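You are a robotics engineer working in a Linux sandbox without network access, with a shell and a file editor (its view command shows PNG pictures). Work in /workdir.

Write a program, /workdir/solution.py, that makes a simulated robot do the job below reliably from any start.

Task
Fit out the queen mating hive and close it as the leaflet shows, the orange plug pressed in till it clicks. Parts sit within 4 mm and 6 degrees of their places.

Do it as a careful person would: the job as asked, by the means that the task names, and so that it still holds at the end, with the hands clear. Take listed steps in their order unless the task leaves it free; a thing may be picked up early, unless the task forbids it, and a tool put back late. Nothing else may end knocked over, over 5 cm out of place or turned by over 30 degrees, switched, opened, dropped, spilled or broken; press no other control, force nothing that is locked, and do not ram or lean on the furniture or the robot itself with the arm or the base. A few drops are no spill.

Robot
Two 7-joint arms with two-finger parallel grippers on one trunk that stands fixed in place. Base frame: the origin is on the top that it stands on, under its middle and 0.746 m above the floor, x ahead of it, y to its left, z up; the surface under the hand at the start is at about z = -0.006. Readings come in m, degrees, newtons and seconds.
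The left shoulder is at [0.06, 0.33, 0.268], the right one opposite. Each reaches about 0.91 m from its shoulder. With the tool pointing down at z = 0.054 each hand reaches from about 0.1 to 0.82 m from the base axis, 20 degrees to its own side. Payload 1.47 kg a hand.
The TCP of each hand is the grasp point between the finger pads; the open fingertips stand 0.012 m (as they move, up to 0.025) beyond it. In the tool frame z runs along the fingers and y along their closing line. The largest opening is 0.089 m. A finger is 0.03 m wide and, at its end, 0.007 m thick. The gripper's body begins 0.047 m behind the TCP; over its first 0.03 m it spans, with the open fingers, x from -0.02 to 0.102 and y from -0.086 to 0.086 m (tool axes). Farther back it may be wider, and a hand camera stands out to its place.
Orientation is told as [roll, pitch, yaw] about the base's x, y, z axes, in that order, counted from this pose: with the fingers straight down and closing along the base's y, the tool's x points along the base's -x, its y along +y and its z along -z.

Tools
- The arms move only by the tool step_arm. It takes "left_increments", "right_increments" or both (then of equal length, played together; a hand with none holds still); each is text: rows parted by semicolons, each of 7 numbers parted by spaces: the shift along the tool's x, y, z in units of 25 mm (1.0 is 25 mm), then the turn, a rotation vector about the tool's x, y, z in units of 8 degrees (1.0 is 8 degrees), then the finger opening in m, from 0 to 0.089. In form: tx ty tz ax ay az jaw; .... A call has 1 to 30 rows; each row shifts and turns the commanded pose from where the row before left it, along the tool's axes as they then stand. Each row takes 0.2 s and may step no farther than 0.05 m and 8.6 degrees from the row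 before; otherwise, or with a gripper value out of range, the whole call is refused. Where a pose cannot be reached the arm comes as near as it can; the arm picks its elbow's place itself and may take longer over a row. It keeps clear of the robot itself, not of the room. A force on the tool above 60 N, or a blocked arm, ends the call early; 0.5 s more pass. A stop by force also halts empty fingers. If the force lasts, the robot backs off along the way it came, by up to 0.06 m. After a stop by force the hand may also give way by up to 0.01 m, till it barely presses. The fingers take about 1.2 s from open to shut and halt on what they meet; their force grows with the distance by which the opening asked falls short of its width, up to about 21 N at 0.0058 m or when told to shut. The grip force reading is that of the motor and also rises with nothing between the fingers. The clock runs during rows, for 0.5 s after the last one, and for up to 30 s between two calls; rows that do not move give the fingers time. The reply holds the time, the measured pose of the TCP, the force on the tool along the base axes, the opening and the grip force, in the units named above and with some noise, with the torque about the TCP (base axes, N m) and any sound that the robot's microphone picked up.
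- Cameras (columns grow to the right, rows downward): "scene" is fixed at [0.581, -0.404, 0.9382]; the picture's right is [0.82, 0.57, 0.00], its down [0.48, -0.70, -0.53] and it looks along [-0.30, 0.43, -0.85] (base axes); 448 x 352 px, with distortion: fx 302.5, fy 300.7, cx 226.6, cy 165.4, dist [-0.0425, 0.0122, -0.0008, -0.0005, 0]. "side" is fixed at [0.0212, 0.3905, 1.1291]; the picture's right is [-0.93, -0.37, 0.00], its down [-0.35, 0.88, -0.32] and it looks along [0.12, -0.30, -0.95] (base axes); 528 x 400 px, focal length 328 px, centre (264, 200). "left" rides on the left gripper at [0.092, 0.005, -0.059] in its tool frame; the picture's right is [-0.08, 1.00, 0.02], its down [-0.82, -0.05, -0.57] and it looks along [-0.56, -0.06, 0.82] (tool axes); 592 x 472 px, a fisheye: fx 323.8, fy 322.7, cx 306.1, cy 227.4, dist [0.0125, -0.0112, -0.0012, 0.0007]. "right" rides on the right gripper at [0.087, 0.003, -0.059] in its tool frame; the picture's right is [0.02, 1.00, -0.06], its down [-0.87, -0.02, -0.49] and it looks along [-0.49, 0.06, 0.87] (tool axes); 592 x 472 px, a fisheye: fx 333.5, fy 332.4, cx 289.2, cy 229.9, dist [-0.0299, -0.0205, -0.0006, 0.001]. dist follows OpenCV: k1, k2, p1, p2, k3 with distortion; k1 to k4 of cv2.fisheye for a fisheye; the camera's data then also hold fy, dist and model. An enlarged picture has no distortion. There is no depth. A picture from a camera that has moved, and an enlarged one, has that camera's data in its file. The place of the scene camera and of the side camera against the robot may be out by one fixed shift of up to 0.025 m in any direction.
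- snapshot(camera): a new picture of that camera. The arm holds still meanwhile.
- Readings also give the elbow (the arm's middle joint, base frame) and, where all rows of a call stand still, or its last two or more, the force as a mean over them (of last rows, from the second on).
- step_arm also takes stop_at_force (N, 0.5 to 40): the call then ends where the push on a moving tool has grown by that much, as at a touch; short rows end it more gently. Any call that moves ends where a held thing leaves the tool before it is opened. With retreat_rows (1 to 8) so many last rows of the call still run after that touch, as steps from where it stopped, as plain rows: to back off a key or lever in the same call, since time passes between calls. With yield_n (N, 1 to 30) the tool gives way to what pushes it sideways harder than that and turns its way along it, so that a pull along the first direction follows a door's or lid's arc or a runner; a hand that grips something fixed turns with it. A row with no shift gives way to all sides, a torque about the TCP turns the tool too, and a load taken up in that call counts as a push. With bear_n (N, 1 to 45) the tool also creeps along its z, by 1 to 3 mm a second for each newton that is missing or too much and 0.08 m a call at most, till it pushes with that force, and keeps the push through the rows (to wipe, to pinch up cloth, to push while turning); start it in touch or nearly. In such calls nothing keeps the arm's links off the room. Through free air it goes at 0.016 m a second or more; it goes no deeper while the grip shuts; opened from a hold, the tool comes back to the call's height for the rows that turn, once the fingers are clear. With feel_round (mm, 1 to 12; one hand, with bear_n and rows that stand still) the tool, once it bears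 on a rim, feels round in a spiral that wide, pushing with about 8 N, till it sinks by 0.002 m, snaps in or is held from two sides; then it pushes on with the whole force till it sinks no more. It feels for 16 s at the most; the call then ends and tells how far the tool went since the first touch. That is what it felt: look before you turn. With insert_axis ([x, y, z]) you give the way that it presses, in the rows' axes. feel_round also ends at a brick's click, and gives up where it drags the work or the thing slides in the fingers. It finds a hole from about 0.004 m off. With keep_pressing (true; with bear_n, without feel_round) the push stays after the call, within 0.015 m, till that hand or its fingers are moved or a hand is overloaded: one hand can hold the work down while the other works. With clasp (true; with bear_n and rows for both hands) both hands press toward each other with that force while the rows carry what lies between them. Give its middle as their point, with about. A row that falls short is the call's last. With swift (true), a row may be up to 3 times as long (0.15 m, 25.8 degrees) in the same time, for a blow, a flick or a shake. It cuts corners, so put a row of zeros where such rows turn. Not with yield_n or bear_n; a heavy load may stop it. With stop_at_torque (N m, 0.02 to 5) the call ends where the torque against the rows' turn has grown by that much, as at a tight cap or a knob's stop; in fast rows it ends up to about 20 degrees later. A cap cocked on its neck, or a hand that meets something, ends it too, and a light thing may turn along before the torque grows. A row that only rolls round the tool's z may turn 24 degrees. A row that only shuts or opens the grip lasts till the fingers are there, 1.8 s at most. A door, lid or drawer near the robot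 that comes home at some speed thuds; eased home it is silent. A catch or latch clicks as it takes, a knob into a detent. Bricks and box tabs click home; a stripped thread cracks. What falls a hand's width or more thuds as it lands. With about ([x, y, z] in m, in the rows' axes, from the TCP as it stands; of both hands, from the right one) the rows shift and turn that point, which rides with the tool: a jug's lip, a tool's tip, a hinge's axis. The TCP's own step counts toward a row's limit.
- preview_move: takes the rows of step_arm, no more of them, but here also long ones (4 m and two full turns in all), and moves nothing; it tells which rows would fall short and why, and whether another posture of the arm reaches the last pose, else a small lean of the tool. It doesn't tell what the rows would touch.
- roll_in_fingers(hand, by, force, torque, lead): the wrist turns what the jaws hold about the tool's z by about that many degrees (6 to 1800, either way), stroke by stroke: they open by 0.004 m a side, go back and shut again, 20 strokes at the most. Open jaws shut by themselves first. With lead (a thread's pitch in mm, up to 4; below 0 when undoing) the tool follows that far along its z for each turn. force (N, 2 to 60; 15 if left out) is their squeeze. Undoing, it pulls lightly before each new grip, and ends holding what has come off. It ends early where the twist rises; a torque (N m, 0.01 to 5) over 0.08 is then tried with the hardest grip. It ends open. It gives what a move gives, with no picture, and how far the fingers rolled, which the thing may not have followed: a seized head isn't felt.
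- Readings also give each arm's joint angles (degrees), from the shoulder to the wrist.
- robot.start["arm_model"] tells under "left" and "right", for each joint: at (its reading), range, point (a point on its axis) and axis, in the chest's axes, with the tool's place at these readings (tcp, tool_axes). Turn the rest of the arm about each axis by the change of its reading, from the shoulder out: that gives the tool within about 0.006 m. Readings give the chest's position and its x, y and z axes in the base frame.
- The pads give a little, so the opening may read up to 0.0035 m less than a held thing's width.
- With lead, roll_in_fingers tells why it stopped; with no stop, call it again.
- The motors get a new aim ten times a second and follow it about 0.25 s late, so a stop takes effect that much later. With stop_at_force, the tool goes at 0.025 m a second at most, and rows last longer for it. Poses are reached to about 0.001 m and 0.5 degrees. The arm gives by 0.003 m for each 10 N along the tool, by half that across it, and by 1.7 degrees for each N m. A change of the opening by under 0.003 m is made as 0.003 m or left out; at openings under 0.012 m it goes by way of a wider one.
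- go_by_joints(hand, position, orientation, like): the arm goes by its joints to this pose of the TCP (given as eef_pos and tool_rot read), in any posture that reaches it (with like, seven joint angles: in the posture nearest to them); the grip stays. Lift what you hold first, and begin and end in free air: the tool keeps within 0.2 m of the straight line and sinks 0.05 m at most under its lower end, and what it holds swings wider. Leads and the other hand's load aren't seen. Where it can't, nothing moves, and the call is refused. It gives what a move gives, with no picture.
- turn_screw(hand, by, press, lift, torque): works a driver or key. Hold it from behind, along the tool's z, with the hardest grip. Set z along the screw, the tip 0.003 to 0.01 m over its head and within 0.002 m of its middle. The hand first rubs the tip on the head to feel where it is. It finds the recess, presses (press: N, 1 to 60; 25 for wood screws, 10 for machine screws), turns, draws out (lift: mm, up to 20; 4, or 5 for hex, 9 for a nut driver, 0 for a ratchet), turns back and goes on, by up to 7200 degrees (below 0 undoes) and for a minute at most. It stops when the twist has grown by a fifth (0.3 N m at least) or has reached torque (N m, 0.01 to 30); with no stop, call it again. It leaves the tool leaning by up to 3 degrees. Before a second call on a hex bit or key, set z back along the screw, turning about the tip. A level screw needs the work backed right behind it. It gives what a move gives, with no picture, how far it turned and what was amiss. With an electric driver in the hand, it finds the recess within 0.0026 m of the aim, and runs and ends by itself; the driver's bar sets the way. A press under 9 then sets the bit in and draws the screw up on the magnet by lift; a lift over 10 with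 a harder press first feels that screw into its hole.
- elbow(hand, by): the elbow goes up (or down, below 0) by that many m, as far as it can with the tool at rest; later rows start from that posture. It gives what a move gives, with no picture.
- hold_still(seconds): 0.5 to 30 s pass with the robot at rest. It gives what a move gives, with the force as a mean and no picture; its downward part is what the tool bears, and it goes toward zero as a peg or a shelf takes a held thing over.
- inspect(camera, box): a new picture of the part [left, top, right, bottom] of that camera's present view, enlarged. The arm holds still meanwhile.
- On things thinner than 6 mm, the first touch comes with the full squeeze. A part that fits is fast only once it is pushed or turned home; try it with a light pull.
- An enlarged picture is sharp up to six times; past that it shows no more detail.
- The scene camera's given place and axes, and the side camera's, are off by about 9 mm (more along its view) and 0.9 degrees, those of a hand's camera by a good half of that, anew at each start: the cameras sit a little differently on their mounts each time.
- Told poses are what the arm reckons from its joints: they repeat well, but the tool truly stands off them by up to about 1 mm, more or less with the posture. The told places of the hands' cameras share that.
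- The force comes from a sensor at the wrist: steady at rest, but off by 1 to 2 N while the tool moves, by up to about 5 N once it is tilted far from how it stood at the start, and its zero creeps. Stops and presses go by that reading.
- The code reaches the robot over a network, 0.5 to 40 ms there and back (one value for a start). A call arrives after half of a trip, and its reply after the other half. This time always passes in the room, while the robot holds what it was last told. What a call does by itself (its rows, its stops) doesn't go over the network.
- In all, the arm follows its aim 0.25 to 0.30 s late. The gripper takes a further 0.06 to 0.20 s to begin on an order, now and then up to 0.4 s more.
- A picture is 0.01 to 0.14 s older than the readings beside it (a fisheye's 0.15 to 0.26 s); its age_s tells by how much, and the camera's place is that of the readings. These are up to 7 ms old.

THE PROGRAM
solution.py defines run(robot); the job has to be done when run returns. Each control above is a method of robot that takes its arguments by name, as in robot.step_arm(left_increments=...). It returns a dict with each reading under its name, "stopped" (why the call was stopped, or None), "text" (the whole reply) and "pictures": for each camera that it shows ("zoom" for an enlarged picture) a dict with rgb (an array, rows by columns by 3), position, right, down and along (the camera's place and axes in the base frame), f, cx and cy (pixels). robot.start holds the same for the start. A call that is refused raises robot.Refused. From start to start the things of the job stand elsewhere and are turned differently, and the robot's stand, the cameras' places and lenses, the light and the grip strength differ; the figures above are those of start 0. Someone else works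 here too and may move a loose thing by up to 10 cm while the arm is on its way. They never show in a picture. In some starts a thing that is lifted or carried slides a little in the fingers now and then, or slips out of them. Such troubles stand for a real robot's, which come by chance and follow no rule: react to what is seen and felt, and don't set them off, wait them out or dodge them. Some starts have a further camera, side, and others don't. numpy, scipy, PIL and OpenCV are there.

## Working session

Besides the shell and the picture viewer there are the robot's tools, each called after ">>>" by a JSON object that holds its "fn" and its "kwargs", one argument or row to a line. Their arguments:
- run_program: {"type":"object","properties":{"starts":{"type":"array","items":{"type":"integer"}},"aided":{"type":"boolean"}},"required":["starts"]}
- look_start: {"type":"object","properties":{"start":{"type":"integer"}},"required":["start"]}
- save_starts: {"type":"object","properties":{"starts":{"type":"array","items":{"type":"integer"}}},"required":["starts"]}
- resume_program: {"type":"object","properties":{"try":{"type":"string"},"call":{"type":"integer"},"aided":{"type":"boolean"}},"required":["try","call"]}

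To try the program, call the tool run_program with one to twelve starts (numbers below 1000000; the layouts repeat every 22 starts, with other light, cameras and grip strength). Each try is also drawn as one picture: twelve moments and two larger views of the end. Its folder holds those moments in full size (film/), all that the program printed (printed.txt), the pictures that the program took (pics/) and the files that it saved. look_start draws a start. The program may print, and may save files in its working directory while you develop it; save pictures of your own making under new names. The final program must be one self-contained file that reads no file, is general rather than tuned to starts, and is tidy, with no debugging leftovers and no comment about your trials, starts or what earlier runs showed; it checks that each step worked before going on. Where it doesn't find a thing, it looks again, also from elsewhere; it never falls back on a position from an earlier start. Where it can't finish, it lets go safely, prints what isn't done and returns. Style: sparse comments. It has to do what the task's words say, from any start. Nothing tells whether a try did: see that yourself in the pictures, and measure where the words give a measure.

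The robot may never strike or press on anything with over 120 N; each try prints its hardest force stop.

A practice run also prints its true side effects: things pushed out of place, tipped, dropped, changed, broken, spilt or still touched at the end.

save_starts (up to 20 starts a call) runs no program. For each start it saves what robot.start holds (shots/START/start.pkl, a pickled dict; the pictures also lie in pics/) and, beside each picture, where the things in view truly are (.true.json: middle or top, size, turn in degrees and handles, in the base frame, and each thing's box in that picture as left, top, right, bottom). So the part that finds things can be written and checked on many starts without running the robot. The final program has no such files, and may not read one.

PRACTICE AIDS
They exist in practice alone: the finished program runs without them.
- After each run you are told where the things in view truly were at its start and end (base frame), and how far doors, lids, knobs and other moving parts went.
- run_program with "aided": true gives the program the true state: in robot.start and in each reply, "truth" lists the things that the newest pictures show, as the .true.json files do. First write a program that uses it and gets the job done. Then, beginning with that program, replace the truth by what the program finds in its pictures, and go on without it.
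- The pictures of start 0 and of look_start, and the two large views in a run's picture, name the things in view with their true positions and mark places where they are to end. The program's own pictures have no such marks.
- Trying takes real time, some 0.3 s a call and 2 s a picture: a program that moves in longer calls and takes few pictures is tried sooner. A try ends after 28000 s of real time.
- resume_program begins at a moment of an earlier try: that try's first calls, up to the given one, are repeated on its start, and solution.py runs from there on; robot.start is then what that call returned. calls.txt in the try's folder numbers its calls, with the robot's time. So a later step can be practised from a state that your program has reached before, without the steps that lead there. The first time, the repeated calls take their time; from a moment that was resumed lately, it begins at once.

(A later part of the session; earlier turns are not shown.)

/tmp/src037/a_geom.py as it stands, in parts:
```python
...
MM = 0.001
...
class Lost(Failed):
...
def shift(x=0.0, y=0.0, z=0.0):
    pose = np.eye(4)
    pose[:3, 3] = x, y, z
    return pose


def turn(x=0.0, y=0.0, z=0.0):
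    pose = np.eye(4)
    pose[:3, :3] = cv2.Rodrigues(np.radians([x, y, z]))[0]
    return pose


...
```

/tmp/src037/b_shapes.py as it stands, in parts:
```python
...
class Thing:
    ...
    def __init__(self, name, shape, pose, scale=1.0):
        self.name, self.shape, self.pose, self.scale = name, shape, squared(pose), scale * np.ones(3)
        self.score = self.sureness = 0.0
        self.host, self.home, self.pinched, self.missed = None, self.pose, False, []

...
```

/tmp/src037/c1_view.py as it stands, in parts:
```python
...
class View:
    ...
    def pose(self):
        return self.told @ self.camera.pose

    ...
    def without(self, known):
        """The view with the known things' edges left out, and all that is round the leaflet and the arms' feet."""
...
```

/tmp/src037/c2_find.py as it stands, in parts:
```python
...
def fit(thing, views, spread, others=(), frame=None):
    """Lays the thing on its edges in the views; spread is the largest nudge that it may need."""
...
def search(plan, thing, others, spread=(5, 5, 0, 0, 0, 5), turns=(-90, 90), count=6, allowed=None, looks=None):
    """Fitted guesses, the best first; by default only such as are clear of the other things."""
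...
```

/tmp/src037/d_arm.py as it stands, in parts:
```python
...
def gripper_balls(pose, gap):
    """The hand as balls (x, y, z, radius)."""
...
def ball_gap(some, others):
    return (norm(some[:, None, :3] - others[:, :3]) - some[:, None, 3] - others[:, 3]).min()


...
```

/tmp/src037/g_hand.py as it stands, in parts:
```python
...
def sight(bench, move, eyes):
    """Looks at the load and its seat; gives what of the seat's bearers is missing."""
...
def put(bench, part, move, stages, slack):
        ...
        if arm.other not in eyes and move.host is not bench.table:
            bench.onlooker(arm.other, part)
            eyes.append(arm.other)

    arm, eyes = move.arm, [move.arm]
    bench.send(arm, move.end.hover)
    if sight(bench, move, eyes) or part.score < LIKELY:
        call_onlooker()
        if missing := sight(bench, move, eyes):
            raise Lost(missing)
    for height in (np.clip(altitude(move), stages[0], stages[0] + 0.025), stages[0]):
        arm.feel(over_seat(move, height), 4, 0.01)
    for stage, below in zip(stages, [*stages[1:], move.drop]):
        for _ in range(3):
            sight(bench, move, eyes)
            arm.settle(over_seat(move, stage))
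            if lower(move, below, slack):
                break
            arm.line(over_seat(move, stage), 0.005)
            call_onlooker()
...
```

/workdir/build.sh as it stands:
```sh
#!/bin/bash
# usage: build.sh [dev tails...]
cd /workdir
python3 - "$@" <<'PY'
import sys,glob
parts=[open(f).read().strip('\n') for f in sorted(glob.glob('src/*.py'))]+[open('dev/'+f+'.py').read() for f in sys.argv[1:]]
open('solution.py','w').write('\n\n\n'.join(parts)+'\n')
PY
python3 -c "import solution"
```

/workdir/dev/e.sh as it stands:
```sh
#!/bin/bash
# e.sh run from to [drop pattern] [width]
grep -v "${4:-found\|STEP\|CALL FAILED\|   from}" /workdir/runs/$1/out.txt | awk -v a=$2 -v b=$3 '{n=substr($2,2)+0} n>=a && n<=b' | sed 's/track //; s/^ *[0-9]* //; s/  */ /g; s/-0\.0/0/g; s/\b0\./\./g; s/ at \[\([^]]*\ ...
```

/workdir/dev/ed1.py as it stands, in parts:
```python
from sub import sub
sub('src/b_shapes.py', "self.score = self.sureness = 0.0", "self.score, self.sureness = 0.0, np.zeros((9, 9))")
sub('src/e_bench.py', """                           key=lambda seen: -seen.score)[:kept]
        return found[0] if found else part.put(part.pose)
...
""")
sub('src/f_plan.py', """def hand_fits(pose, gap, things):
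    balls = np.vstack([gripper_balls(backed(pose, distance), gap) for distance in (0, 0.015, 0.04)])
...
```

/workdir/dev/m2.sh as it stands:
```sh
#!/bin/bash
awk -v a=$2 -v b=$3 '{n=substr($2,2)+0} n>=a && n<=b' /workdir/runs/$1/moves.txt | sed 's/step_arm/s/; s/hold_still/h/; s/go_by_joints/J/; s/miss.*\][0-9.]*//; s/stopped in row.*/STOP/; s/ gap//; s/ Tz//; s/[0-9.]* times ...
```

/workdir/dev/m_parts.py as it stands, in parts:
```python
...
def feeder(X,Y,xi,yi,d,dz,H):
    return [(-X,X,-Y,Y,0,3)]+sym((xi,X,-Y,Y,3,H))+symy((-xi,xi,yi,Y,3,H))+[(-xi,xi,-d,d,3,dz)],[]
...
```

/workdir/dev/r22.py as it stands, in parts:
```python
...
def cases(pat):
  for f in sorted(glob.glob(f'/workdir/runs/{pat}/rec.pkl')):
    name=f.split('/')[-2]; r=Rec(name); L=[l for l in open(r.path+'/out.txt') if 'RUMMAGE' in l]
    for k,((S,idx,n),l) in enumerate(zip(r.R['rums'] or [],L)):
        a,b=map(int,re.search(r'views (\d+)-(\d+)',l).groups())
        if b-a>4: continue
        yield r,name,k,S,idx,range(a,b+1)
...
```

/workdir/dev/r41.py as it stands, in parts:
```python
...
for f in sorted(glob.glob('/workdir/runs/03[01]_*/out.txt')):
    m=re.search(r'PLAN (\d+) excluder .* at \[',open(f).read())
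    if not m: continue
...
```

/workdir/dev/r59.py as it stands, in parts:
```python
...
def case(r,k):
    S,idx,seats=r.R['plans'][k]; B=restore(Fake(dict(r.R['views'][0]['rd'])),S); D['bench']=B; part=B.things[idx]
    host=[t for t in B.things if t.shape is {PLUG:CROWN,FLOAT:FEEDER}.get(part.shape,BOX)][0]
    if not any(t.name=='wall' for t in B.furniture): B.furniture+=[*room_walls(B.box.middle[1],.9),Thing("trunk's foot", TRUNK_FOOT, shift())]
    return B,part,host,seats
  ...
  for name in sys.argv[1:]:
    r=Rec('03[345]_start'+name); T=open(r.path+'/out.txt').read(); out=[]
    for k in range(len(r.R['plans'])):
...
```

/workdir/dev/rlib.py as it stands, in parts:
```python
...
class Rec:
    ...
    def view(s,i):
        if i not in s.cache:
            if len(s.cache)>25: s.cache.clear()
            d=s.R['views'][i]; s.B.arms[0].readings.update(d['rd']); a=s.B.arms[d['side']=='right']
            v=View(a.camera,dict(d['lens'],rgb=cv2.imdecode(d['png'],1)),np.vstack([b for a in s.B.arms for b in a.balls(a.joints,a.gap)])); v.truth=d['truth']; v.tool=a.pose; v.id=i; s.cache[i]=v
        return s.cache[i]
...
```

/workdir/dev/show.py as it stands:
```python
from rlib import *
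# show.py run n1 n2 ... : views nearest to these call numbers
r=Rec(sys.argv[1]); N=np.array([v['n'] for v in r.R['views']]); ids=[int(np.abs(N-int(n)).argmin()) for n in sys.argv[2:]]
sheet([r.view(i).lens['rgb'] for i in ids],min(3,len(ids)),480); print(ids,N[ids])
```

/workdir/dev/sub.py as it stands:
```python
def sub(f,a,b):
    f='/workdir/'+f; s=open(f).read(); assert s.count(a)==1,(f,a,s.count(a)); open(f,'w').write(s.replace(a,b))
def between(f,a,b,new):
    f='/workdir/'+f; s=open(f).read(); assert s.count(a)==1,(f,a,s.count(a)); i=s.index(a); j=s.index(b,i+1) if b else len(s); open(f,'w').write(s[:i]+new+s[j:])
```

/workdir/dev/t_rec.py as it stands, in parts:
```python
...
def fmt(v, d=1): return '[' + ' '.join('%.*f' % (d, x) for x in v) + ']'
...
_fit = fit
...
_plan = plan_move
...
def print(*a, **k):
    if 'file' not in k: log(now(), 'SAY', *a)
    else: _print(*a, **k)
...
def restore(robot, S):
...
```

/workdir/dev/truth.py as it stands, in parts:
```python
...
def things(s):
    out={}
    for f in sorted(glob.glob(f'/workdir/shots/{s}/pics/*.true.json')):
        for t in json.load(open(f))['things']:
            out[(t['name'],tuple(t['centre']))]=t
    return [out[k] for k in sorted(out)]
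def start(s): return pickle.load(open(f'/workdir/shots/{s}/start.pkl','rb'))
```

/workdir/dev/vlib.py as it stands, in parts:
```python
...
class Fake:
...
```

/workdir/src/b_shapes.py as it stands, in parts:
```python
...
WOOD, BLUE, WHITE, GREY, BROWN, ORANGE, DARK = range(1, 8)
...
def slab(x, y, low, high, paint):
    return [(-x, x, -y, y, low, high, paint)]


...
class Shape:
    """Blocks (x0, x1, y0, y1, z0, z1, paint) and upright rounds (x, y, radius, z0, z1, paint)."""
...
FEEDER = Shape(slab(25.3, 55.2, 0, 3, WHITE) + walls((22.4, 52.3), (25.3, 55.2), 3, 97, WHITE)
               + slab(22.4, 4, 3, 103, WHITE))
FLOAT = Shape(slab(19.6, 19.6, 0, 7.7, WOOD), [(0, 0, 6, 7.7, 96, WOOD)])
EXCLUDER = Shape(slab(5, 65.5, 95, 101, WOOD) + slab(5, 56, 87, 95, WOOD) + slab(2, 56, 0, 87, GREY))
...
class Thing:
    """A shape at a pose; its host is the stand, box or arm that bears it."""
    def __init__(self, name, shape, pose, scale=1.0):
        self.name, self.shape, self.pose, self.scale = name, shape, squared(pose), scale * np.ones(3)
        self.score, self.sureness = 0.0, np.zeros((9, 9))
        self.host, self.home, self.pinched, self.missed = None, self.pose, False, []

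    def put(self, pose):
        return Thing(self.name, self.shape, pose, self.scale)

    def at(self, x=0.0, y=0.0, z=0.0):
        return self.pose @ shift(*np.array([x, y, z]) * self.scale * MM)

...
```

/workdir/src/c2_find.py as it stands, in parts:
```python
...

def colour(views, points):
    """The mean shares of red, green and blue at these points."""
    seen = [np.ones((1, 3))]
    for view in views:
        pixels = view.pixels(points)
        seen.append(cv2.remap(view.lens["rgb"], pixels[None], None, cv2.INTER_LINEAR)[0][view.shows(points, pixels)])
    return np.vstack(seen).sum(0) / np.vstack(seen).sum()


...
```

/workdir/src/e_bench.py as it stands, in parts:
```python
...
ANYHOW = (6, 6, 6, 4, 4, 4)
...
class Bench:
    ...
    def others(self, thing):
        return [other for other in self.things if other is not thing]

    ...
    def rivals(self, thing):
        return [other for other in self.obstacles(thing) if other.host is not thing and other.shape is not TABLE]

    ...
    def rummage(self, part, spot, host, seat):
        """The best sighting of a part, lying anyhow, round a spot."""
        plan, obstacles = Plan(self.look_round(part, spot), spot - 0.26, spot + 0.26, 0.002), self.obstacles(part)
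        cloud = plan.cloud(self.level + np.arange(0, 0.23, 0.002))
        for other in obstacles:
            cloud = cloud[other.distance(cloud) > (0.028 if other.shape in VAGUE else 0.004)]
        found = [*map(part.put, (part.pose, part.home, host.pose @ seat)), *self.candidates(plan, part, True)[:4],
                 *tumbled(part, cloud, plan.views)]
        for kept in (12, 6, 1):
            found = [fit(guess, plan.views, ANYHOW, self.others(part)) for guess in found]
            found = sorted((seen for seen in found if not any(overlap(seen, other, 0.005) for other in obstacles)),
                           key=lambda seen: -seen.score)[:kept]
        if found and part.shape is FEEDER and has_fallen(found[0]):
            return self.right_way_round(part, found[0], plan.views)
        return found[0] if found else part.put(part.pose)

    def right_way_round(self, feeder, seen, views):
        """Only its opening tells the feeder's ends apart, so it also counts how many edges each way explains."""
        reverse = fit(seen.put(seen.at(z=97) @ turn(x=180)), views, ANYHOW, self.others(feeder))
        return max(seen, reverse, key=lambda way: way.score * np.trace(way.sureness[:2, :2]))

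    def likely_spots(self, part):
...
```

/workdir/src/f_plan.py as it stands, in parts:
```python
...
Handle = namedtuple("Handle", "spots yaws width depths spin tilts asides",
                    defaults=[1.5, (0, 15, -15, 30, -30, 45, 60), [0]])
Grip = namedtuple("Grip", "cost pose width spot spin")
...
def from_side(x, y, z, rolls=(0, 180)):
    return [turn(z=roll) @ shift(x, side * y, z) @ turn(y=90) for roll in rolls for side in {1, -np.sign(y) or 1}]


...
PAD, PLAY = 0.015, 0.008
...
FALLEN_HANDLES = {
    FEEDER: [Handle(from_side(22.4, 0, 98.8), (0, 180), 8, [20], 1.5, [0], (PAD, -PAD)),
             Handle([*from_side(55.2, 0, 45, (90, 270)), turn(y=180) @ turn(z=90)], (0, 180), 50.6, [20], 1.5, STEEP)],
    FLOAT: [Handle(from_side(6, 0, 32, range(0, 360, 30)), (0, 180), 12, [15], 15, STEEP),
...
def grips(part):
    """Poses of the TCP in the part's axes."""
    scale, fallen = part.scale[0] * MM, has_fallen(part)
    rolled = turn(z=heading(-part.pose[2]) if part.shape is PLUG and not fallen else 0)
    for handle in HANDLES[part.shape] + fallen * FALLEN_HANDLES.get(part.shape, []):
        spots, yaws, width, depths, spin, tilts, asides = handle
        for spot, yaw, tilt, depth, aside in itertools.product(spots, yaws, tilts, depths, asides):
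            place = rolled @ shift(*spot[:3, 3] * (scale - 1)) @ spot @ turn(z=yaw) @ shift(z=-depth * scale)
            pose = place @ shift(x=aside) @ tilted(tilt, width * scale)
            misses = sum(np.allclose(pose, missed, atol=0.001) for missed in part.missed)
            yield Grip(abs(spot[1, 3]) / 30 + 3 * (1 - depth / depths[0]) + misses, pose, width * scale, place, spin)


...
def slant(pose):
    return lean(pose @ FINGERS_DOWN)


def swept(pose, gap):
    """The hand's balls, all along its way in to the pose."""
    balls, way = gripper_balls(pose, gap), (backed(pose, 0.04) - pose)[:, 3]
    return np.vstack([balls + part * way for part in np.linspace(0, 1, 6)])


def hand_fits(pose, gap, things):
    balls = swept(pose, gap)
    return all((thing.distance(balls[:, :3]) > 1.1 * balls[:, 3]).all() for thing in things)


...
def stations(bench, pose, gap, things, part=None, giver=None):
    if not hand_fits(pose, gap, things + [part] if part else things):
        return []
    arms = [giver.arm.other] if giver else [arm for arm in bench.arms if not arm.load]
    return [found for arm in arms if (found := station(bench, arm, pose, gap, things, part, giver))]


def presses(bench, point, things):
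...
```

View /workdir/view/a.jpg

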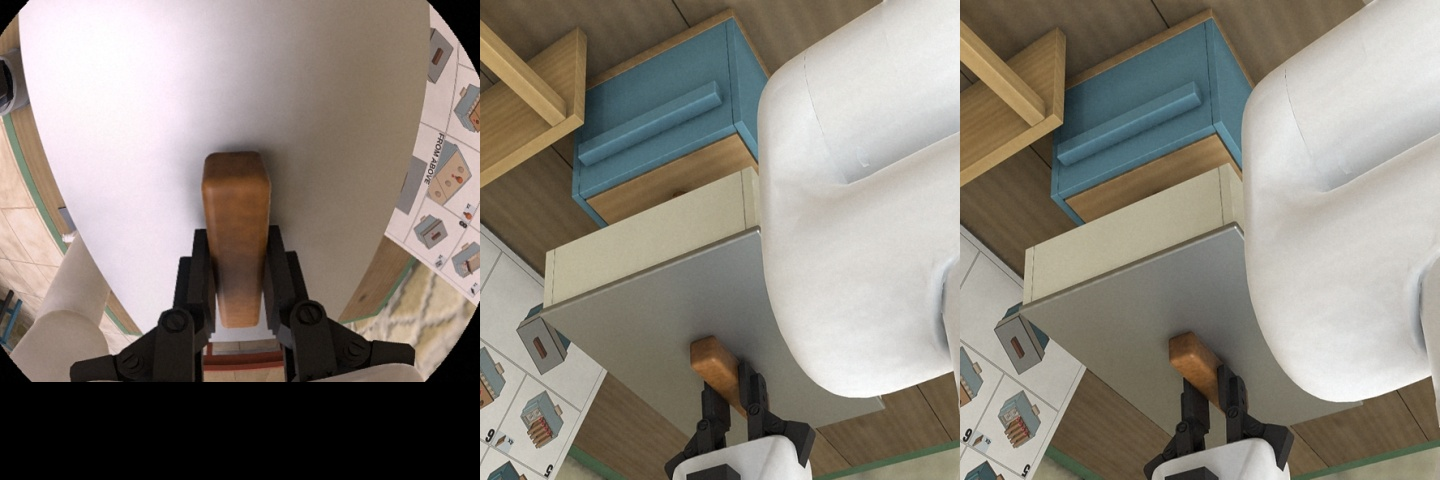

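```bash
cd /workdir/dev; cat > ed2.py <<'E'
from sub import sub
sub('src/g_hand.py', """        if missing := sight(bench, move, eyes):
            raise Lost(missing)
""", """        if missing := sight(bench, move, eyes):
            arm.other.shunned.append(arm.other.joints)
            raise Lost(missing)
""")
E
PYTHONPATH=. python3 ed2.py; cd ..; ./build.sh t_common t_rec; cd dev; sed -i "s/03\[345\]_start/03[3-7]_start/" r59.py; (timeout 500 python3 r59.py 331 335 336 338 341 342 343 348 351 > /tmp/a.txt 2>&1 & timeout 500 python3 r59.py 284 288 290 293 295 296 301 306 310 312 206 330 > /tmp/b.txt 2>&1; wait); cat /tmp/a.txt /tmp/b.txt | cut -c1-170
```

```text
331
1
20
   11 NONE -> NONE
   14 plug  left to table slant 15/15 drop 0 cost 0.6  ->  left to table slant 30/30 drop 0 cost 2.0
   15 plug  left to table slant 13/13 drop 0 cost 1.3  ->  left to table slant 28/28 drop 0 cost 2.1
   16 plug  left to table slant 14/14 drop 0 cost 1.5  ->  left to table slant 29/29 drop 0 cost 2.0
   17 plug  right to table slant 23/23 drop 0 cost 1.1  ->  right to table slant 23/23 drop 0 cost 1.6
335
5
14
   11 plug  left to crown board slant 45/30 drop 4 cost 1.9  ->  left to crown board slant 45/30 drop 4 cost 2.4
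336
6
18
   6 excluder  right to box slant 15/15 drop 7 cost 11.1  ->  right to box slant 15/15 drop 7 cost 1.1
338
8
10
   4 excluder  right to box slant 1/0 drop 5 cost 11.4  ->  right to box slant 1/0 drop 5 cost 1.4
   5 float  left to feeder slant 31/30 drop 0 cost 1.2  ->  right to feeder slant 14/15 drop 0 cost 0.3
   7 excluder  right to box slant 15/2 drop 8 cost 2.1  ->  right to box slant 17/15 drop 9 cost 1.6
341 11 13
342
12
19
   13 frame HANDOVER w5 s30 right to box slant 90/15 drop 9 cost 6.6  -> HANDOVER right to box slant 90/15 drop 9 cost 7.4
343
13
22
   4 excluder  right to box slant 15/15 drop 5 cost 2.5 pull 10.1 at [-62 -56 13 ->  left to box slant 15/15 drop 5 cost 2.2 pull 12.0
   16 lid  left to table slant 15/15 drop 0 cost 0.3  ->  left to box slant 22/8 drop 0 cost 0.2
   17 lid  left to box slant 15/29 drop 0 cost 0.7  ->  left to box slant 33/8 drop 0 cost 0.2
   19 plug  left to table slant 0/0 drop 0 cost 0.9  ->  left to table slant 15/15 drop 0 cost 1.3
348
18
17
   4 excluder  right to box slant 15/15 drop 8 cost 11.5  ->  right to box slant 15/15 drop 8 cost 1.5
   13 plug  right to crown board slant 47/30 drop 4 cost 2.7  ->  right to table slant 0/0 drop 0 cost 0.2
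351
21
20
   12 crown board  left to table slant 15/15 drop 0 cost 0.8  ->  right to box slant 38/0 drop 0 cost 0.3
   13 crown board  left to table slant 15/15 drop 0 cost 0.7  ->  left to box slant 59/0 drop 0 cost 0.6
284 20 14
288
2
15
   10 plug  right to table slant 0/0 drop 0 cost 0.1  ->  left to table slant 15/15 drop 0 cost 0.5
   11 plug  left to crown board slant 60/30 drop 5 cost 2.6  ->  left to table slant 0/0 drop 0 cost 0.9
   12 plug  right to table slant 3/3 drop 0 cost 0.3  ->  right to table slant 3/3 drop 0 cost 1.8
290
4
14
   10 plug  left to table slant 30/30 drop 0 cost 1.7  ->  left to table slant 15/15 drop 0 cost 2.0
   11 plug  left to table slant 25/25 drop 0 cost 2.2  ->  left to table slant 14/14 drop 0 cost 1.5
293
7
13
   10 plug  left to table slant 15/15 drop 0 cost 0.5  ->  left to crown board slant 60/30 drop 5 cost 2.9
295 9 13
296
10
14
   2 float  left to feeder slant 0/0 drop 0 cost 0.1  ->  left to feeder slant 15/15 drop 0 cost 0.4
   5 NONE -> NONE
301 15 13
306
20
18
   3 float  left to table slant 69/30 drop 0 cost 2.3  ->  left to table slant 69/30 drop 0 cost 3.3
   4 float HANDOVER w8 s11 left to feeder slant 85/15 drop 0 cost 3.0  -> HANDOVER left to feeder slant 85/15 drop 0 cost 3.9
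310 2 13
312 4 14
206
8
15
   4 excluder  right to box slant 1/0 drop 6 cost 11.6  ->  right to box slant 1/0 drop 6 cost 1.6
   9 frame  right to box slant 1/0 drop 10 cost 4.5 pull 8.1 at [-72 -65 129] sl ->  right to box slant 1/0 drop 10 cost 6.6 pull 4.6
330
0
8
   1 NONE -> NONE
   4 feeder  right to table slant 30/60 drop 0 cost 5.3  -> HANDOVER left to box slant 120/30 drop 0 cost 9.8
   5 feeder  right to table slant 30/60 drop 0 cost 6.3  -> HANDOVER left to box slant 120/30 drop 0 cost 9.8
   6 feeder HANDOVER w8 s1 left to box slant 120/30 drop 0 cost 12.8  -> HANDOVER left to box slant 120/30 drop 0 cost 11.8
```

```bash
cd /workdir/dev; grep -l RESUME *.py *.sh; sed -n '140,150p' ../runs/037_start330/calls.txt; python3 - <<'E'
import pickle,zlib,base64
b=open('/workdir/runs/037_start330/state0.pkl','rb').read()
open('/workdir/dev/t_res.py','w').write("RESUME = %r\nSTOP_AFTER = 2\nLIMIT = 1500\n"%base64.b64encode(zlib.compress(b)))
E
cd ..; ./build.sh t_common t_rec t_res
```

```text
res.py
t_rec.py
t_res.py
140 256.3 s hold_still
141 257.6 s step_arm
142 258.9 s step_arm
143 261.9 s step_arm
144 263.4 s go_by_joints
145 264.1 s step_arm
146 265.7 s step_arm
147 267.6 s go_by_joints
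148 268.6 s go_by_joints
149 269.6 s hold_still
150 269.6 s inspect
```

>>> {"fn": "resume_program", "kwargs": {
  "try": "037_start330",
  "call": 146
}}

```text
start 330: the program ran to its end; ended at 1076 s after 369 calls; force stops 0; side effects: none; picture: runs/038_start330/film.png
truly, at the start (base frame, m): blue hive box middle [0.348, 0.046, 0.057], turned -175.0 degrees; comb frame middle [0.43, -0.218, 0.058], turned 74.0 degrees; comb frame middle [0.417, -0.266, 0.058], turned 74.0 degrees; comb frame middle [0.404, -0.313, 0.058], turned 74.0 degrees; comb frame middle [0.39, -0.361, 0.058], turned -93.0 degrees; wire queen excluder middle [0.443, -0.173, 0.055], turned -106.0 degrees; white syrup feeder middle [0.021, -0.202, 0.046], turned 87.0 degrees; cork float middle [0.234, -0.27, 0.043], turned 162.0 degrees; cork float middle [0.091, 0.03, 0.043], turned 145.0 degrees; crown board middle [0.205, 0.497, 0.009], turned 151.0 degrees; narrow feeder lid middle [0.301, 0.321, 0.009], turned 116.0 degrees; hive roof middle [0.518, 0.447, 0.036], turned -120.0 degrees; orange queen cell plug middle [0.391, 0.198, 0.005], turned -162.0 degrees; frame stand middle [0.417, -0.265, 0.042], turned -106.0 degrees; plug block middle [0.285, 0.184, 0.012], turned -98.0 degrees; leaflet middle [0.665, -0.087, 0.131], turned -91.0 degrees
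truly, at the end (base frame, m): blue hive box middle [0.348, 0.046, 0.057], turned -175.0 degrees; comb frame middle [0.43, -0.218, 0.058], turned 74.0 degrees; comb frame middle [0.417, -0.266, 0.058], turned 74.0 degrees; comb frame middle [0.404, -0.313, 0.058], turned 74.0 degrees; comb frame middle [0.39, -0.361, 0.058], turned -93.0 degrees; wire queen excluder middle [0.443, -0.173, 0.055], turned -106.0 degrees; white syrup feeder middle [0.505, 0.222, 0.02], turned -71.0 degrees; cork float middle [0.234, -0.27, 0.043], turned 162.0 degrees; cork float middle [0.093, 0.041, 0.043], turned 148.0 degrees; crown board middle [0.205, 0.497, 0.009], turned 151.0 degrees; narrow feeder lid middle [0.301, 0.321, 0.009], turned 116.0 degrees; hive roof middle [0.518, 0.448, 0.036], turned -120.0 degrees; orange queen cell plug middle [0.391, 0.198, 0.005], turned -162.0 degrees
```

```bash
cd /workdir/dev; d=$(ls ../runs | tail -1); echo $d; ./e.sh $d 0 2000 | grep -v " box \.\| float \." | head -70
```

```text
038_start330
scale 1.0187 level -6.3
#129 PLAN 0 feeder right to box slant 15/15 drop 0 cost .9 
#132 0 feeder .06 d [-5.6 7.6 0] [0 0 .2] err - NOT SEEN
#132 SAY feeder: the feeder is not where it was
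#149 RUMMAGE feeder True views 1-5 top .49 - at [151 -19 20] 29s
#149 PLAN 1 feeder HANDOVER w8 s0 right to box slant 120/30 drop 0 cost 10.0 
#155 1 feeder .41 d [.1 .6 0] [0 0 .1] err - 
#158 2 feeder .28 d [-.3 .5 .0] [0 0 -.1] err - 
#164 SAY feeder: the feeder is not between the fingers
#189 RUMMAGE feeder True views 8-12 top .58 - at [151 -19 20] 30s
#189 PLAN 2 feeder HANDOVER w8 s0 right to box slant 120/30 drop 0 cost 11.1 
#192 5 feeder .40 d [.2 .5 0] [0 .0 .1] err - 
#195 6 feeder .25 d [-.2 .2 0] [0 .0 -.1] err - 
#204 SAY feeder: the feeder is not between the fingers
#227 RUMMAGE feeder True views 15-19 top .64 - at [154 -14 21] 29s
#238 SAY feeder: the feeder cannot be gripped where it lay
#262 RUMMAGE feeder True views 20-24 top .60 - at [140 -102 20] 28s
#262 PLAN 3 feeder left to table slant 0/0 drop 0 cost .3 
#265 11 feeder .66 d [-.6 .1 .0] [.0 0 0] err - 
#268 12 feeder .63 d [.0 .1 0] [0 0 .0] err - 
#281 13 feeder held .61 d [1.1 .1 -2.6] [.1 -2.8 0] v1 0s err -
#285 14 feeder held .68 d [-.1 .1 -9.9] [.1 -.4 0] v1 0s err -
#291 PLAN 4 feeder HANDOVER w8 s0 left to box slant 120/30 drop 0 cost 9.7 
#298 15 feeder .52 d [1.1 -1.4 0] [.0 .0 .1] err - 
#301 16 feeder .56 d [1.1 -.5 .0] [0 .0 .2] err - 
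#306 SAY feeder: the feeder is not between the fingers
#325 RUMMAGE feeder True views 31-35 top .66 - at [201 -152 20] 29s
#325 PLAN 5 feeder HANDOVER w8 s0 left to box slant 120/30 drop 0 cost 11.7 
#328 19 feeder .52 d [.2 -.1 0] [0 .0 .0] err - 
#331 20 feeder .52 d [1.2 -.8 .0] [0 .0 .1] err - 
#336 SAY feeder: the feeder is not between the fingers
#355 RUMMAGE feeder True views 38-42 top .61 - at [202 -152 20] 32s
#355 PLAN 6 feeder HANDOVER w8 s0 left to box slant 120/30 drop 0 cost 12.7 
#358 23 feeder .50 d [.0 .0 0] [.0 .0 .1] err - 
#361 24 feeder .50 d [.8 -.3 0] [0 .0 .1] err - 
#374 25 feeder held .64 d [-2.0 .6 -.5] [.6 .0 .2] err - 
#377 26 feeder held .47 d [-.7 -.3 .7] [.1 .1 -.1] err - 
#382 SAY feeder: the feeder is not between the fingers
#384 PLAN 7 feeder right to table slant 55/55 drop 0 cost 6.3 
#390 27 feeder held .50 d [.4 .1 -.7] [.1 .5 .1] v1 0s err -
#394 28 feeder held .48 d [-.5 .0 0] [.0 .0 .0] v1 0s err -
#408 SAY feeder: the fingers met nothing to press on
#411 PLAN 8 feeder left to box slant 20/15 drop 0 cost .4 
#415 29 feeder .02 d [-4.4 -3.5 .0] [.0 0 .6] err - NOT SEEN
#415 SAY feeder: the feeder is not where it was
#436 RUMMAGE feeder True views 50-54 top .63 - at [179 -123 20] 31s
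#436 PLAN 9 feeder HANDOVER w8 s1 right to box slant 120/30 drop 0 cost 11.1 
#442 32 feeder .44 d [-.3 -.4 .0] [0 0 .2] err - 
#445 33 feeder .32 d [.5 -.4 .0] [0 0 .1] err - 
#457 34 feeder held .33 d [-.5 -1.8 -2.3] [-.2 .9 .2] err - 
#460 35 feeder held .40 d [-2.8 -2.4 .3] [-3.7 3.3 .5] err - 
#465 SAY feeder: the feeder is not between the fingers
#467 SAY Stopped: the feeder could not be put in its place. Not done: feeder, float, float, excluder, frame, frame, frame, frame, 
#476 36 feeder held .50 d [-2.5 .4 -10.0] [-.1 11.8 .4] v1 1s err -
#480 37 feeder held .52 d [.2 -.3 -.1] [.0 .0 -.1] v1 0s err -
#498 END
```

```bash
cd /workdir/dev; R=038_start330; ./m2.sh $R 159 164; echo; ./m2.sh $R 196 204; echo; ./m2.sh $R 302 305; echo; ./m2.sh $R 332 334; echo; ./m2.sh $R 362 383; echo; ./m2.sh $R 461 465; python3 show.py $R 158 195 301 374 377 460
```

```text
 338 #159 l s [115 -69 87.4] [0.2 0.2 0.1] 16.3 0.01 
 341 #160 l s [114 -70 47.6] [-0.1 0.2 -0.1] 16.3 0.01 
 342 #161 l h [114 -70 47.6] [0.1 0.3 0.2] 16.3 0.00 
 343 #162 l s [114 -70 47.6] [0.2 0.2 0.2] 0.0 0.00 
 344 #163 l s [114 -70 47.5] [0.2 0.3 0.1] 16.1 0.00 
 345 #164 l s [115 -69 87.9] [0.2 0.2 0.0] 16.1 0.01 

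 426 #196 l s [114 -69 87.9] [0.5 0.5 -0.1] 16.3 0.01 
 430 #197 l s [115 -70 48.0] [0.5 0.2 0.2] 16.3 0.00 
 430 #198 l s [115 -70 48.0] [0.5 0.4 0.2] 16.3 0.00 
 431 #199 l s [115 -70 48.0] [0.5 0.3 0.2] 16.3 0.00 
 432 #200 l s [113 -70 47.9] [0.6 0.2 -0.1] 16.3 0.01 
 433 #201 l h [113 -70 48.0] [0.6 0.3 0.0] 16.3 0.01 
 434 #202 l s [113 -70 48.0] [0.5 0.4 0.0] 0.0 0.01 
 435 #203 l s [113 -70 47.9] [0.5 0.5 0.1] 16.1 0.00 
 436 #204 l s [114 -70 88.7] [0.4 0.4 -0.2] 16.1 0.01 

 667 #302 r s [175 -94 86.7] [0.2 -0.8 -0.6] 15.6 -0.01 
 668 #303 r s [175 -94 71.1] [0.3 -0.7 -1.2] 15.6 -0.01 STOP
 670 #304 r h [175 -94 71.0] [0.3 -0.7 -1.2] 15.6 -0.01 
 670 #305 r s [175 -94 70.9] [0.4 -0.6 -1.3] 15.6 -0.01 

 745 #332 r s [175 -95 86.9] [0.2 0.1 -0.9] 16.1 -0.02 
 746 #333 r s [175 -95 70.8] [-0.4 0.1 -0.8] 16.1 -0.01 STOP
 748 #334 r h [175 -95 70.9] [-0.2 -0.3 -1.4] 16.1 -0.02 

 823 #362 r s [174 -95 87.0] [-0.1 -0.4 -1.2] 16.3 -0.01 
 826 #363 r s [175 -95 47.5] [0.3 -0.1 -1.2] 16.3 -0.01 
 826 #364 r s [174 -96 46.8] [0.2 -0.2 -1.4] 16.3 -0.01 
 827 #365 r s [175 -95 47.8] [0.3 -0.6 -1.0] 16.3 -0.01 
 828 #366 r h [175 -95 47.7] [0.2 -0.6 -1.1] 16.3 -0.02 
 830 #367 r s [175 -95 47.6] [0.0 -0.9 -0.4] 7.9 -0.04 
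 831 #368 r s [174 -95 62.7] [0.2 -0.4 -2.9] 7.9 -0.01 
 834 #369 r s [174 -96 236.2] [-0.1 -0.2 -3.3] 7.9 -0.01 
 836 #370 r J [389 -12 279.9] [1.2 -1.8 -3.7] 7.9 -0.01 
 838 #371 l J [455 325 371.9] [0.1 0.6 -0.2] 59.5 -0.05 
 840 #372 l J [336 62 362.3] [-0.8 0.3 -0.7] 59.5 0.05 
 841 #373 l h [336 62 362.4] [-0.9 0.3 -0.6] 59.5 0.05 
 841 #374 l inspect [336 62 362.4] [-0.9 0.3 -0.6] 59.5 0.00 
 845 #375 l s [364 20 284.7] [-0.9 0.3 -0.6] 59.5 0.07 
 846 #376 l h [364 20 284.8] [-0.9 0.4 -0.5] 59.5 0.06 
 846 #377 l inspect [364 20 284.8] [-0.9 0.4 -0.5] 59.5 0.00 
 848 #378 l s [363 20 285.0] [0.9 2.4 -0.6] 22.3 0.10 
 849 #379 l s [363 19 283.8] [0.1 0.8 0.0] 22.3 0.11 STOP
 850 #380 l h [363 19 283.8] [1.7 0.6 -0.4] 22.3 0.18 
 850 #381 l s [363 19 283.8] [1.7 1.0 -0.4] 22.3 0.06 
 851 #382 l s [363 20 284.4] [2.1 -0.1 -2.0] 22.3 0.23 
 852 #383 l s [362 20 284.7] [-0.9 0.3 -0.4] 60.0 0.07 

1021 #461 r s [366 -21 288.0] [1.8 -2.8 -0.8] 22.3 0.45 
1022 #462 r s [367 -20 287.2] [2.8 -1.7 -0.5] 22.3 0.37 STOP
1023 #463 r h [367 -20 287.0] [3.2 -1.8 -0.4] 22.3 0.42 
1024 #464 r s [367 -20 287.1] [3.3 -1.8 -0.5] 22.3 0.44 
1024 #465 r s [367 -21 287.1] [3.3 0.2 -0.8] 22.3 0.46 
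[7, 14, 30, 45, 46, 58] [158 195 301 374 377 460]
```

View /workdir/view/a.jpg

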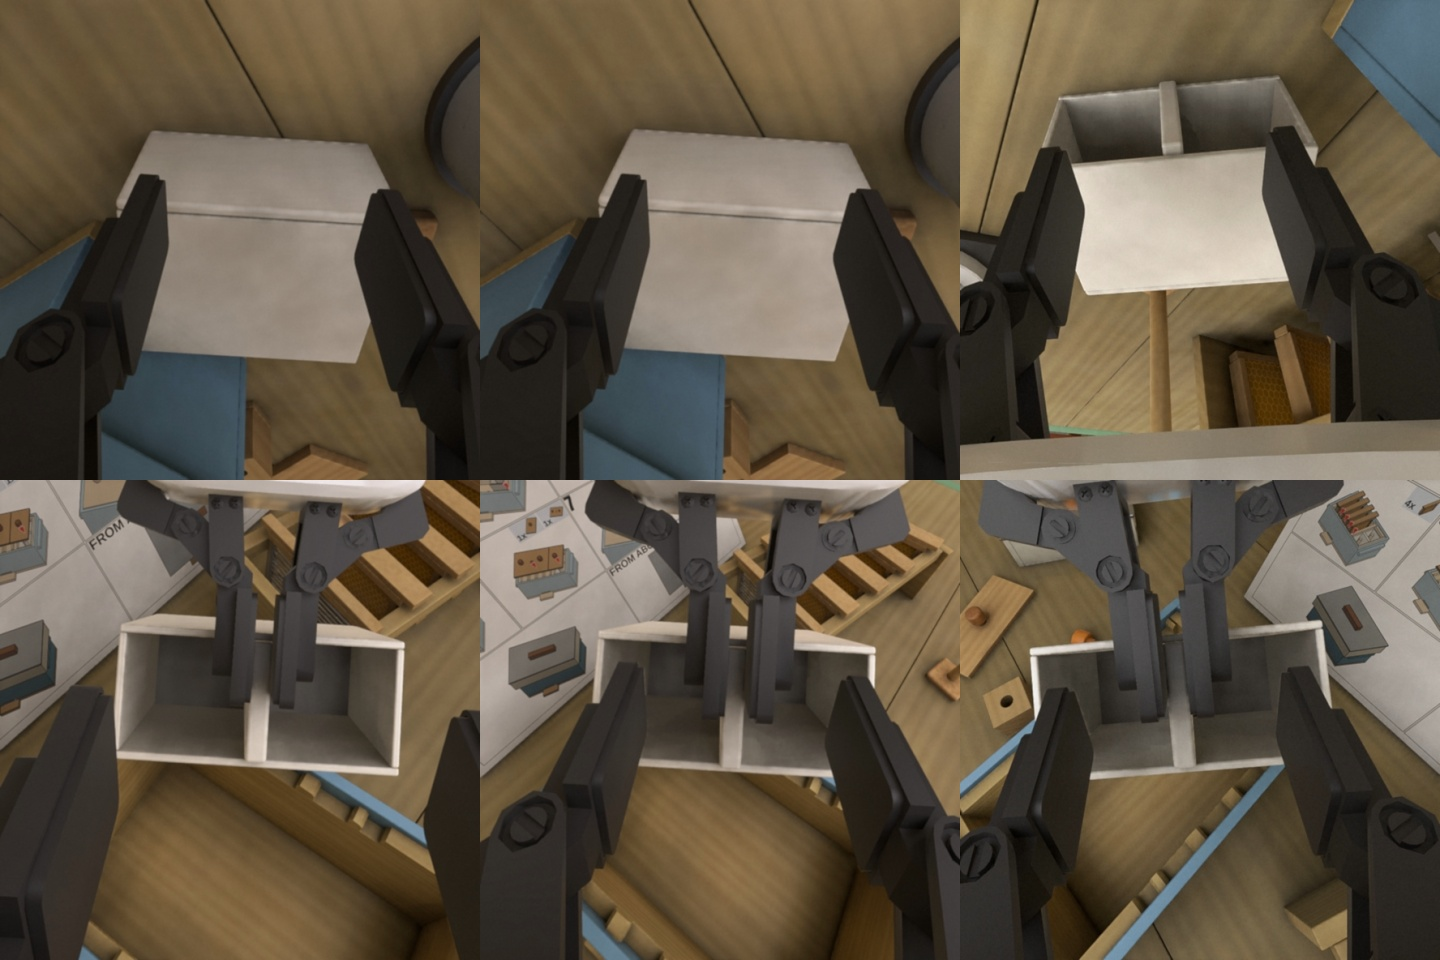

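```bash
cd /workdir/dev; cat > r73.py <<'E'
from r22 import *
solution.log=lambda *a:None
import re
TAB=Shape(slab(22.4,4,97,103,WHITE)); DIV=Shape(FEEDER.blocks[-1:])
for f in sorted(glob.glob('/workdir/runs/03[0-8]*/out.txt')):
    T=open(f).read().split('\n')
    if not any('RUMMAGE feeder True' in l for l in T): continue
    try: r=Rec(f.split('/')[-2])
    except Exception: continue
    for l,nx in zip(T,T[1:]):
        if 'RUMMAGE feeder True' in l and 'PLAN' in nx:
            a,b=map(int,re.search(r'views (\d+)-(\d+)',l).groups()); S,idx,_=r.R['plans'][int(re.search(r'PLAN (\d+)',nx).group(1))]; B=restore(Fake(dict(r.R['views'][0]['rd'])),S); t=B.things[idx]
            V=[r.view(i).without(B.rivals(t)) for i in range(max(a,b-4),b+1)]; o=[]
            for g in (t,t.put(t.at(z=97)@turn(x=180))):
                w=solution._fit(g,V,ANYHOW,B.others(t))
                o.append('%.2f tab %.2f div %.2f'%(w.score,*[solution._fit(Thing('tab',s,w.pose,w.scale),V,(2,2,2),[w,*B.others(t)]).score for s in (TAB,DIV)]))
            print(f.split('/')[-2],l.split()[1],fmt(t.pose[:3,2],1),' | '.join(o),flush=True)
E
python3 r73.py
```

```text
034_start207 #142 [-0.0 -0.0 1.0] 0.76 tab 0.47 div 0.48 | 0.74 tab 0.00 div 0.00
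035_start257 #142 [0.4 0.9 0.0] 0.55 tab 0.18 div 0.15 | 0.50 tab 0.05 div 0.02
035_start257 #185 [-0.4 -0.9 0.0] 0.40 tab 0.02 div 0.02 | 0.39 tab 0.25 div 0.21
035_start257 #223 [0.4 0.9 0.0] 0.58 tab 0.19 div 0.17 | 0.55 tab 0.04 div 0.00
035_start257 #262 [-0.4 -0.9 0.0] 0.51 tab 0.02 div 0.01 | 0.50 tab 0.20 div 0.15
035_start257 #304 [0.4 0.9 -0.0] 0.39 tab 0.20 div 0.20 | 0.39 tab 0.04 div 0.02
035_start257 #344 [-0.4 -0.9 -0.0] 0.46 tab 0.05 div 0.01 | 0.44 tab 0.16 div 0.12
035_start257 #373 [0.4 0.9 0.0] 0.69 tab 0.26 div 0.26 | 0.66 tab 0.03 div 0.00
035_start268 #126 [-0.0 0.0 1.0] 0.69 tab 0.42 div 0.39 | 0.68 tab 0.00 div 0.00
037_start330 #168 [0.6 0.8 0.0] 0.48 tab 0.31 div 0.33 | 0.42 tab 0.02 div 0.01
037_start330 #203 [-0.6 -0.8 0.0] 0.54 tab 0.03 div 0.01 | 0.52 tab 0.21 div 0.26
037_start330 #266 [0.6 0.8 0.0] 0.62 tab 0.17 div 0.21 | 0.59 tab 0.00 div 0.00
037_start330 #328 [-0.4 0.9 -0.0] 0.55 tab 0.28 div 0.24 | 0.54 tab 0.06 div 0.04
037_start330 #358 [0.4 -0.9 0.0] 0.54 tab 0.02 div 0.01 | 0.54 tab 0.14 div 0.22
037_start330 #425 [-0.4 0.9 0.0] 0.60 tab 0.25 div 0.25 | 0.55 tab 0.07 div 0.03
037_start331 #113 [-0.0 0.0 1.0] 0.70 tab 0.40 div 0.50 | 0.65 tab 0.00 div 0.00
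037_start331 #158 [-0.0 0.0 1.0] 0.69 tab 0.43 div 0.47 | 0.58 tab 0.00 div 0.00
037_start351 #166 [-0.0 -0.0 1.0] 0.73 tab 0.38 div 0.34 | 0.71 tab 0.00 div 0.00
038_start330 #149 [-0.6 -0.8 0.0] 0.49 tab 0.04 div 0.02 | 0.64 tab 0.02 div 0.02
038_start330 #189 [-0.6 -0.8 0.0] 0.58 tab 0.05 div 0.02 | 0.54 tab 0.18 div 0.17
038_start330 #262 [0.6 0.8 -0.0] 0.59 tab 0.30 div 0.35 | 0.60 tab 0.03 div 0.01
038_start330 #325 [-0.4 0.9 0.0] 0.66 tab 0.24 div 0.24 | 0.65 tab 0.06 div 0.04
038_start330 #355 [-0.4 0.9 -0.0] 0.61 tab 0.22 div 0.20 | 0.59 tab 0.05 div 0.03
038_start330 #436 [-0.6 0.8 0.0] 0.63 tab 0.21 div 0.22 | 0.60 tab 0.05 div 0.03
```

```bash
cd /workdir/dev; cat > ed3.py <<'E'
from sub import sub
sub('src/b_shapes.py', "self.score, self.sureness = 0.0, np.zeros((9, 9))", "self.score = self.sureness = 0.0")
sub('src/b_shapes.py', "FLOAT = Shape(", "DIVIDER = Shape(FEEDER.blocks[-1:])\nFLOAT = Shape(")
sub('src/e_bench.py', """            return self.right_way_round(part, found[0], plan.views)
        return found[0] if found else part.put(part.pose)

    def right_way_round(self, feeder, seen, views):
        \"\"\"Only its opening tells the feeder's ends apart, so it also counts how many edges each way explains.\"\"\"
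        reverse = fit(seen.put(seen.at(z=97) @ turn(x=180)), views, ANYHOW, self.others(feeder))
        return max(seen, reverse, key=lambda way: way.score * np.trace(way.sureness[:2, :2]))
""", """            return right_way_round(found[0], plan.views, self.others(part))
        return found[0] if found else part.put(part.pose)
""")
sub('src/c2_find.py', """def colour(views, points):""", """def right_way_round(feeder, views, others):
    \"\"\"The feeder as it is seen or end for end: from most sides, only its divider tells the ends apart.\"\"\"
    def likeness(way):
        return way.score + fit(Thing("divider", DIVIDER, way.pose, way.scale), views, (2, 2, 2), [way, *others]).score

    return max(feeder, fit(feeder.put(feeder.at(z=97) @ turn(x=180)), views, ANYHOW, others), key=likeness)


def colour(views, points):""")
sub('src/f_plan.py', """    FEEDER: [Handle(from_side(22.4, 0, 98.8), (0, 180), 8, [20], 1.5, [0], (PAD, -PAD)),
""", """    FEEDER: [Handle([shift(z=103)], (0, 180), 8, [10.5], 1.5, (30, 45, 53, 60, -60)),
             Handle([shift(z=103)], (0, 180), 8, [7], 1.5, (75, -75)),
""")
sub('src/f_plan.py', """    if not hand_fits(pose, gap, things + [part] if part else things):
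        return []
""", """    if not hand_fits(pose, gap, things + [part] if part else things):
        return []
    if giver and ball_gap(np.vstack([swept(pose, gap), swept(pose, gap + 2 * PLAY)]),
                          gripper_balls(giver.end.pose, giver.grip.width)) < 0.004:
        return []
""")
E
PYTHONPATH=. python3 ed3.py; cd ..; ./build.sh t_common t_rec t_res; cd dev; cat o_fall.py | head -50; cat > r74.py <<'E'
from r59 import *
solution.log=lambda *a:None
def desc(m,part): return '%s %s to %s slant %.0f/%.0f w%.0f depth %.0f drop %.0f cost %.1f'%('HANDOVER'*bool(m.start.giver),m.arm.side,m.host.name,slant(part.pose@m.grip.pose),slant(m.seat@m.grip.pose),m.grip.width/MM,part.shape.height-m.grip.spot[2,3]/MM/part.scale[0],m.drop/MM,m.cost) if m else 'NONE'
if __name__=='__main__':
  for a in sys.argv[1:]:
    name,ks=a.split(':'); r=Rec(name)
    for k in map(int,ks.split(',')):
        B,part,host,seats=case(r,k); t0=time.time(); print(name,k,part.name,fmt(part.middle/MM,0),fmt(part.pose[:3,2]),desc(solution._plan(B,part,host,seats),part),'%.0fs'%(time.time()-t0),flush=True)
E
(python3 r74.py 037_start330:1,3,4,7 036_start306:3,4 & python3 r74.py 038_start330:3,4,9 037_start342:11,13; wait)
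```

```text
from o_plan import *
def upto(s,k):
    B=bench_of(s)
    for a in B.arms: B.furniture.append(Thing("foot",FOOT,shift(*a.shoulder[:2],B.level)))
    for st in ALL_STEPS[:k+1]:
        part=[t for t in B.things if t.name==NAMES[st.name] and t.host is not B.box][0]; seats=[shift(*np.array(st.place)*B.box.scale*MM)@turn(z=a) for a in range(0,360,st.symmetry)]
        if st is not ALL_STEPS[k]: part.pose=B.box.pose@seats[0]; part.host=B.box
    return B,part,seats
def lay(B,part,rest,rng,near):
    for _ in range(2000):
        R=turn(z=rng.uniform(0,360))@turn(*rest); t=part.put(R); p=near[:2]+rng.normal(size=2)*.1
        t=part.put(shift(*(p-t.middle[:2]),B.level-t.bottom)@R)
        if cv2.pointPolygonTest(B.ground,tuple(map(float,p)),True)>0 and not any(overlap(t,o,-.002) for o in B.rivals(part)): part.pose,part.host=t.pose,None; return
def desc(B,part,m): return '%s%s %d/%d c%.1f'%(m.arm.side[0],'*%d'%lean(m.seat) if m.host is B.table else 'H' if m.start.giver else '',slant(part.pose@(m.start.giver or m).grip.pose),slant(m.seat@m.grip.pose),m.cost)
if __name__=='__main__':
  CASES={'float':(1,(0,99)),'feederS':(0,(0,90)),'feederE':(0,(90,0)),'feederU':(0,(0,180)),'excl':(3,(0,88)),'frame':(5,(0,88)),'lidU':(8,(0,155)),'crownU':(9,(160,0)),'roofU':(11,(165,0))}
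  for name in sys.argv[1].split(','):
    k,rest=CASES[name]; out=[]
    for s in map(int,sys.argv[2:]):
        B,part,seats=upto(s,k); rng=np.random.default_rng(s); lay(B,part,rest,rng,(part.middle+B.box.middle)/2); t0=time.process_time()
        try: d=desc(B,part,solution._plan(B,part,B.box,seats))
        except AttributeError: d='NONE'+'+drag'*len(list(itertools.islice(drags(B,part),1)))
        out.append('%d:%s %.0fs'%(s,d,time.process_time()-t0))
    builtins.print(name,*out,sep=' | ',flush=True)
037_start330 1 feeder [154 -14 20] [0.6 0.8 0.0] NONE 2s
038_start330 3 feeder [140 -102 20] [0.6 0.8 -0.0] NONE 2s
038_start330 4 feeder [200 -150 20] [-0.4 0.9 -0.0]  right to table slant 30/60 w8 depth 11 drop 0 cost 4.4 0s
037_start330 3 feeder [144 -131 20] [0.6 0.8 0.0] NONE 1s
037_start330 4 feeder [200 -150 20] [-0.4 0.9 0.0]  right to table slant 30/60 w8 depth 11 drop 0 cost 5.2 0s
038_start330 9 feeder [179 -123 20] [-0.6 0.8 0.0]  left to table slant 15/15 w8 depth 7 drop 0 cost 0.5 3s
037_start330 7 feeder [148 -133 20] [-0.4 0.9 0.0]  left to table slant 15/15 w8 depth 7 drop 0 cost 1.2 3s
036_start306 3 float [303 46 3] [-0.1 -1.0 -0.2]  left to table slant 69/30 w12 depth 64 drop 0 cost 3.3 1s
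037_start342 11 frame [364 84 123] [-0.1 -1.0 -0.0] HANDOVER right to box slant 90/15 w20 depth 5 drop 9 cost 7.4 16s
037_start342 13 frame [363 84 122] [-0.1 -1.0 -0.0] HANDOVER right to box slant 90/15 w20 depth 5 drop 9 cost 7.4 16s
036_start306 4 float [303 46 3] [-0.1 -1.0 -0.2] HANDOVER left to feeder slant 85/15 w12 depth 16 drop 0 cost 3.9 44s
```

```bash
cd /workdir/dev; cat > ed4.py <<'E'
from sub import sub
sub('src/f_plan.py', """             Handle([shift(z=103)], (0, 180), 8, [7], 1.5, (75, -75)),
""", """             Handle([shift(z=103)], (0, 180), 8, [7], 1.5, (75, -75)),
             Handle(from_side(22.4, 0, 99), (0, 180), 8, [20], 1.5, [0], (PAD, -PAD)),
""")
sub('src/f_plan.py', """            misses = sum(np.allclose(pose, missed, atol=0.001) for missed in part.missed)
            yield Grip(abs(spot[1, 3]) / 30 + 3 * (1 - depth / depths[0]) + misses, pose, width * scale, place, spin)
""", """            doubts = bool(aside) + sum(np.allclose(pose, missed, atol=0.001) for missed in part.missed)
            yield Grip(abs(spot[1, 3]) / 30 + 3 * (1 - depth / depths[0]) + doubts, pose, width * scale, place, spin)
""")
E
PYTHONPATH=. python3 ed4.py; cd ..; ./build.sh t_common t_rec t_res; cd dev; python3 r74.py 037_start330:3 038_start330:3; cat t_drop.py | head -60; nohup timeout 900 python3 o_fall.py feederS,feederE 0 1 2 4 5 6 7 8 9 10 11 12 > /tmp/fall.txt 2>&1 &
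```

```text
037_start330 3 feeder [144 -131 20] [0.6 0.8 0.0]  left to table slant 0/0 w8 depth 4 drop 0 cost 1.3 3s
038_start330 3 feeder [140 -102 20] [0.6 0.8 -0.0]  left to table slant 0/0 w8 depth 4 drop 0 cost 1.3 3s
DROPS = {0: .5, 1: 1, 2: .6, 3: .4, 4: .7, 6: .5, 8: .5, 9: .5, 10: .5, 11: .5}
_put = put
def put(bench, part, move, *a):
    k = D['k']; rng = np.random.default_rng([k, int(abs(bench.arms[0].robot.start['pictures']['left']['position'][0]) * 1e5)])
    if k not in D.setdefault('dropped', set()) and rng.random() < DROPS.get(k, 0):
        D['dropped'].add(k); arm = move.arm; f = rng.choice([0, 0.3, 0.5, 0.7, 1]); bench.park(arm.other)
        j = arm.joints + f * (move.end.hover - arm.joints); p = (arm.links(j)[3] @ arm.load.pose)[:3, 3]
        if f and cv2.pointPolygonTest(bench.ground, (float(p[0]), float(p[1])), True) > 0.05 and arm.room(j, arm.gap, bench.no_go(), arm.load).min() > 0.01: arm.travel(j, bench.no_go())
        log(now(), 'DROP', part.name, f, fmt(arm.pose[:3, 3] / MM, 0))
        load, arm.load = arm.load, None; arm.set_jaw(min(arm.gap + 0.02, WIDEST)); arm.load = load; arm.set_jaw(0)
    D['dropped'].add(k)
    return _put(bench, part, move, *a)
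_fp = fit_part
def fit_part(bench, step):
    D['k'] = ALL_STEPS.index(step)
    part = next(t for t in bench.things if t.name == step.name and t.host is not bench.box)
    try: _fp(bench, step)
    except Failed as f:
        log(now(), 'GAVE UP', f); clear_hands(bench); part.name = 'stray'
        if part.host is bench.box or D['k'] in (0, 9): raise
```

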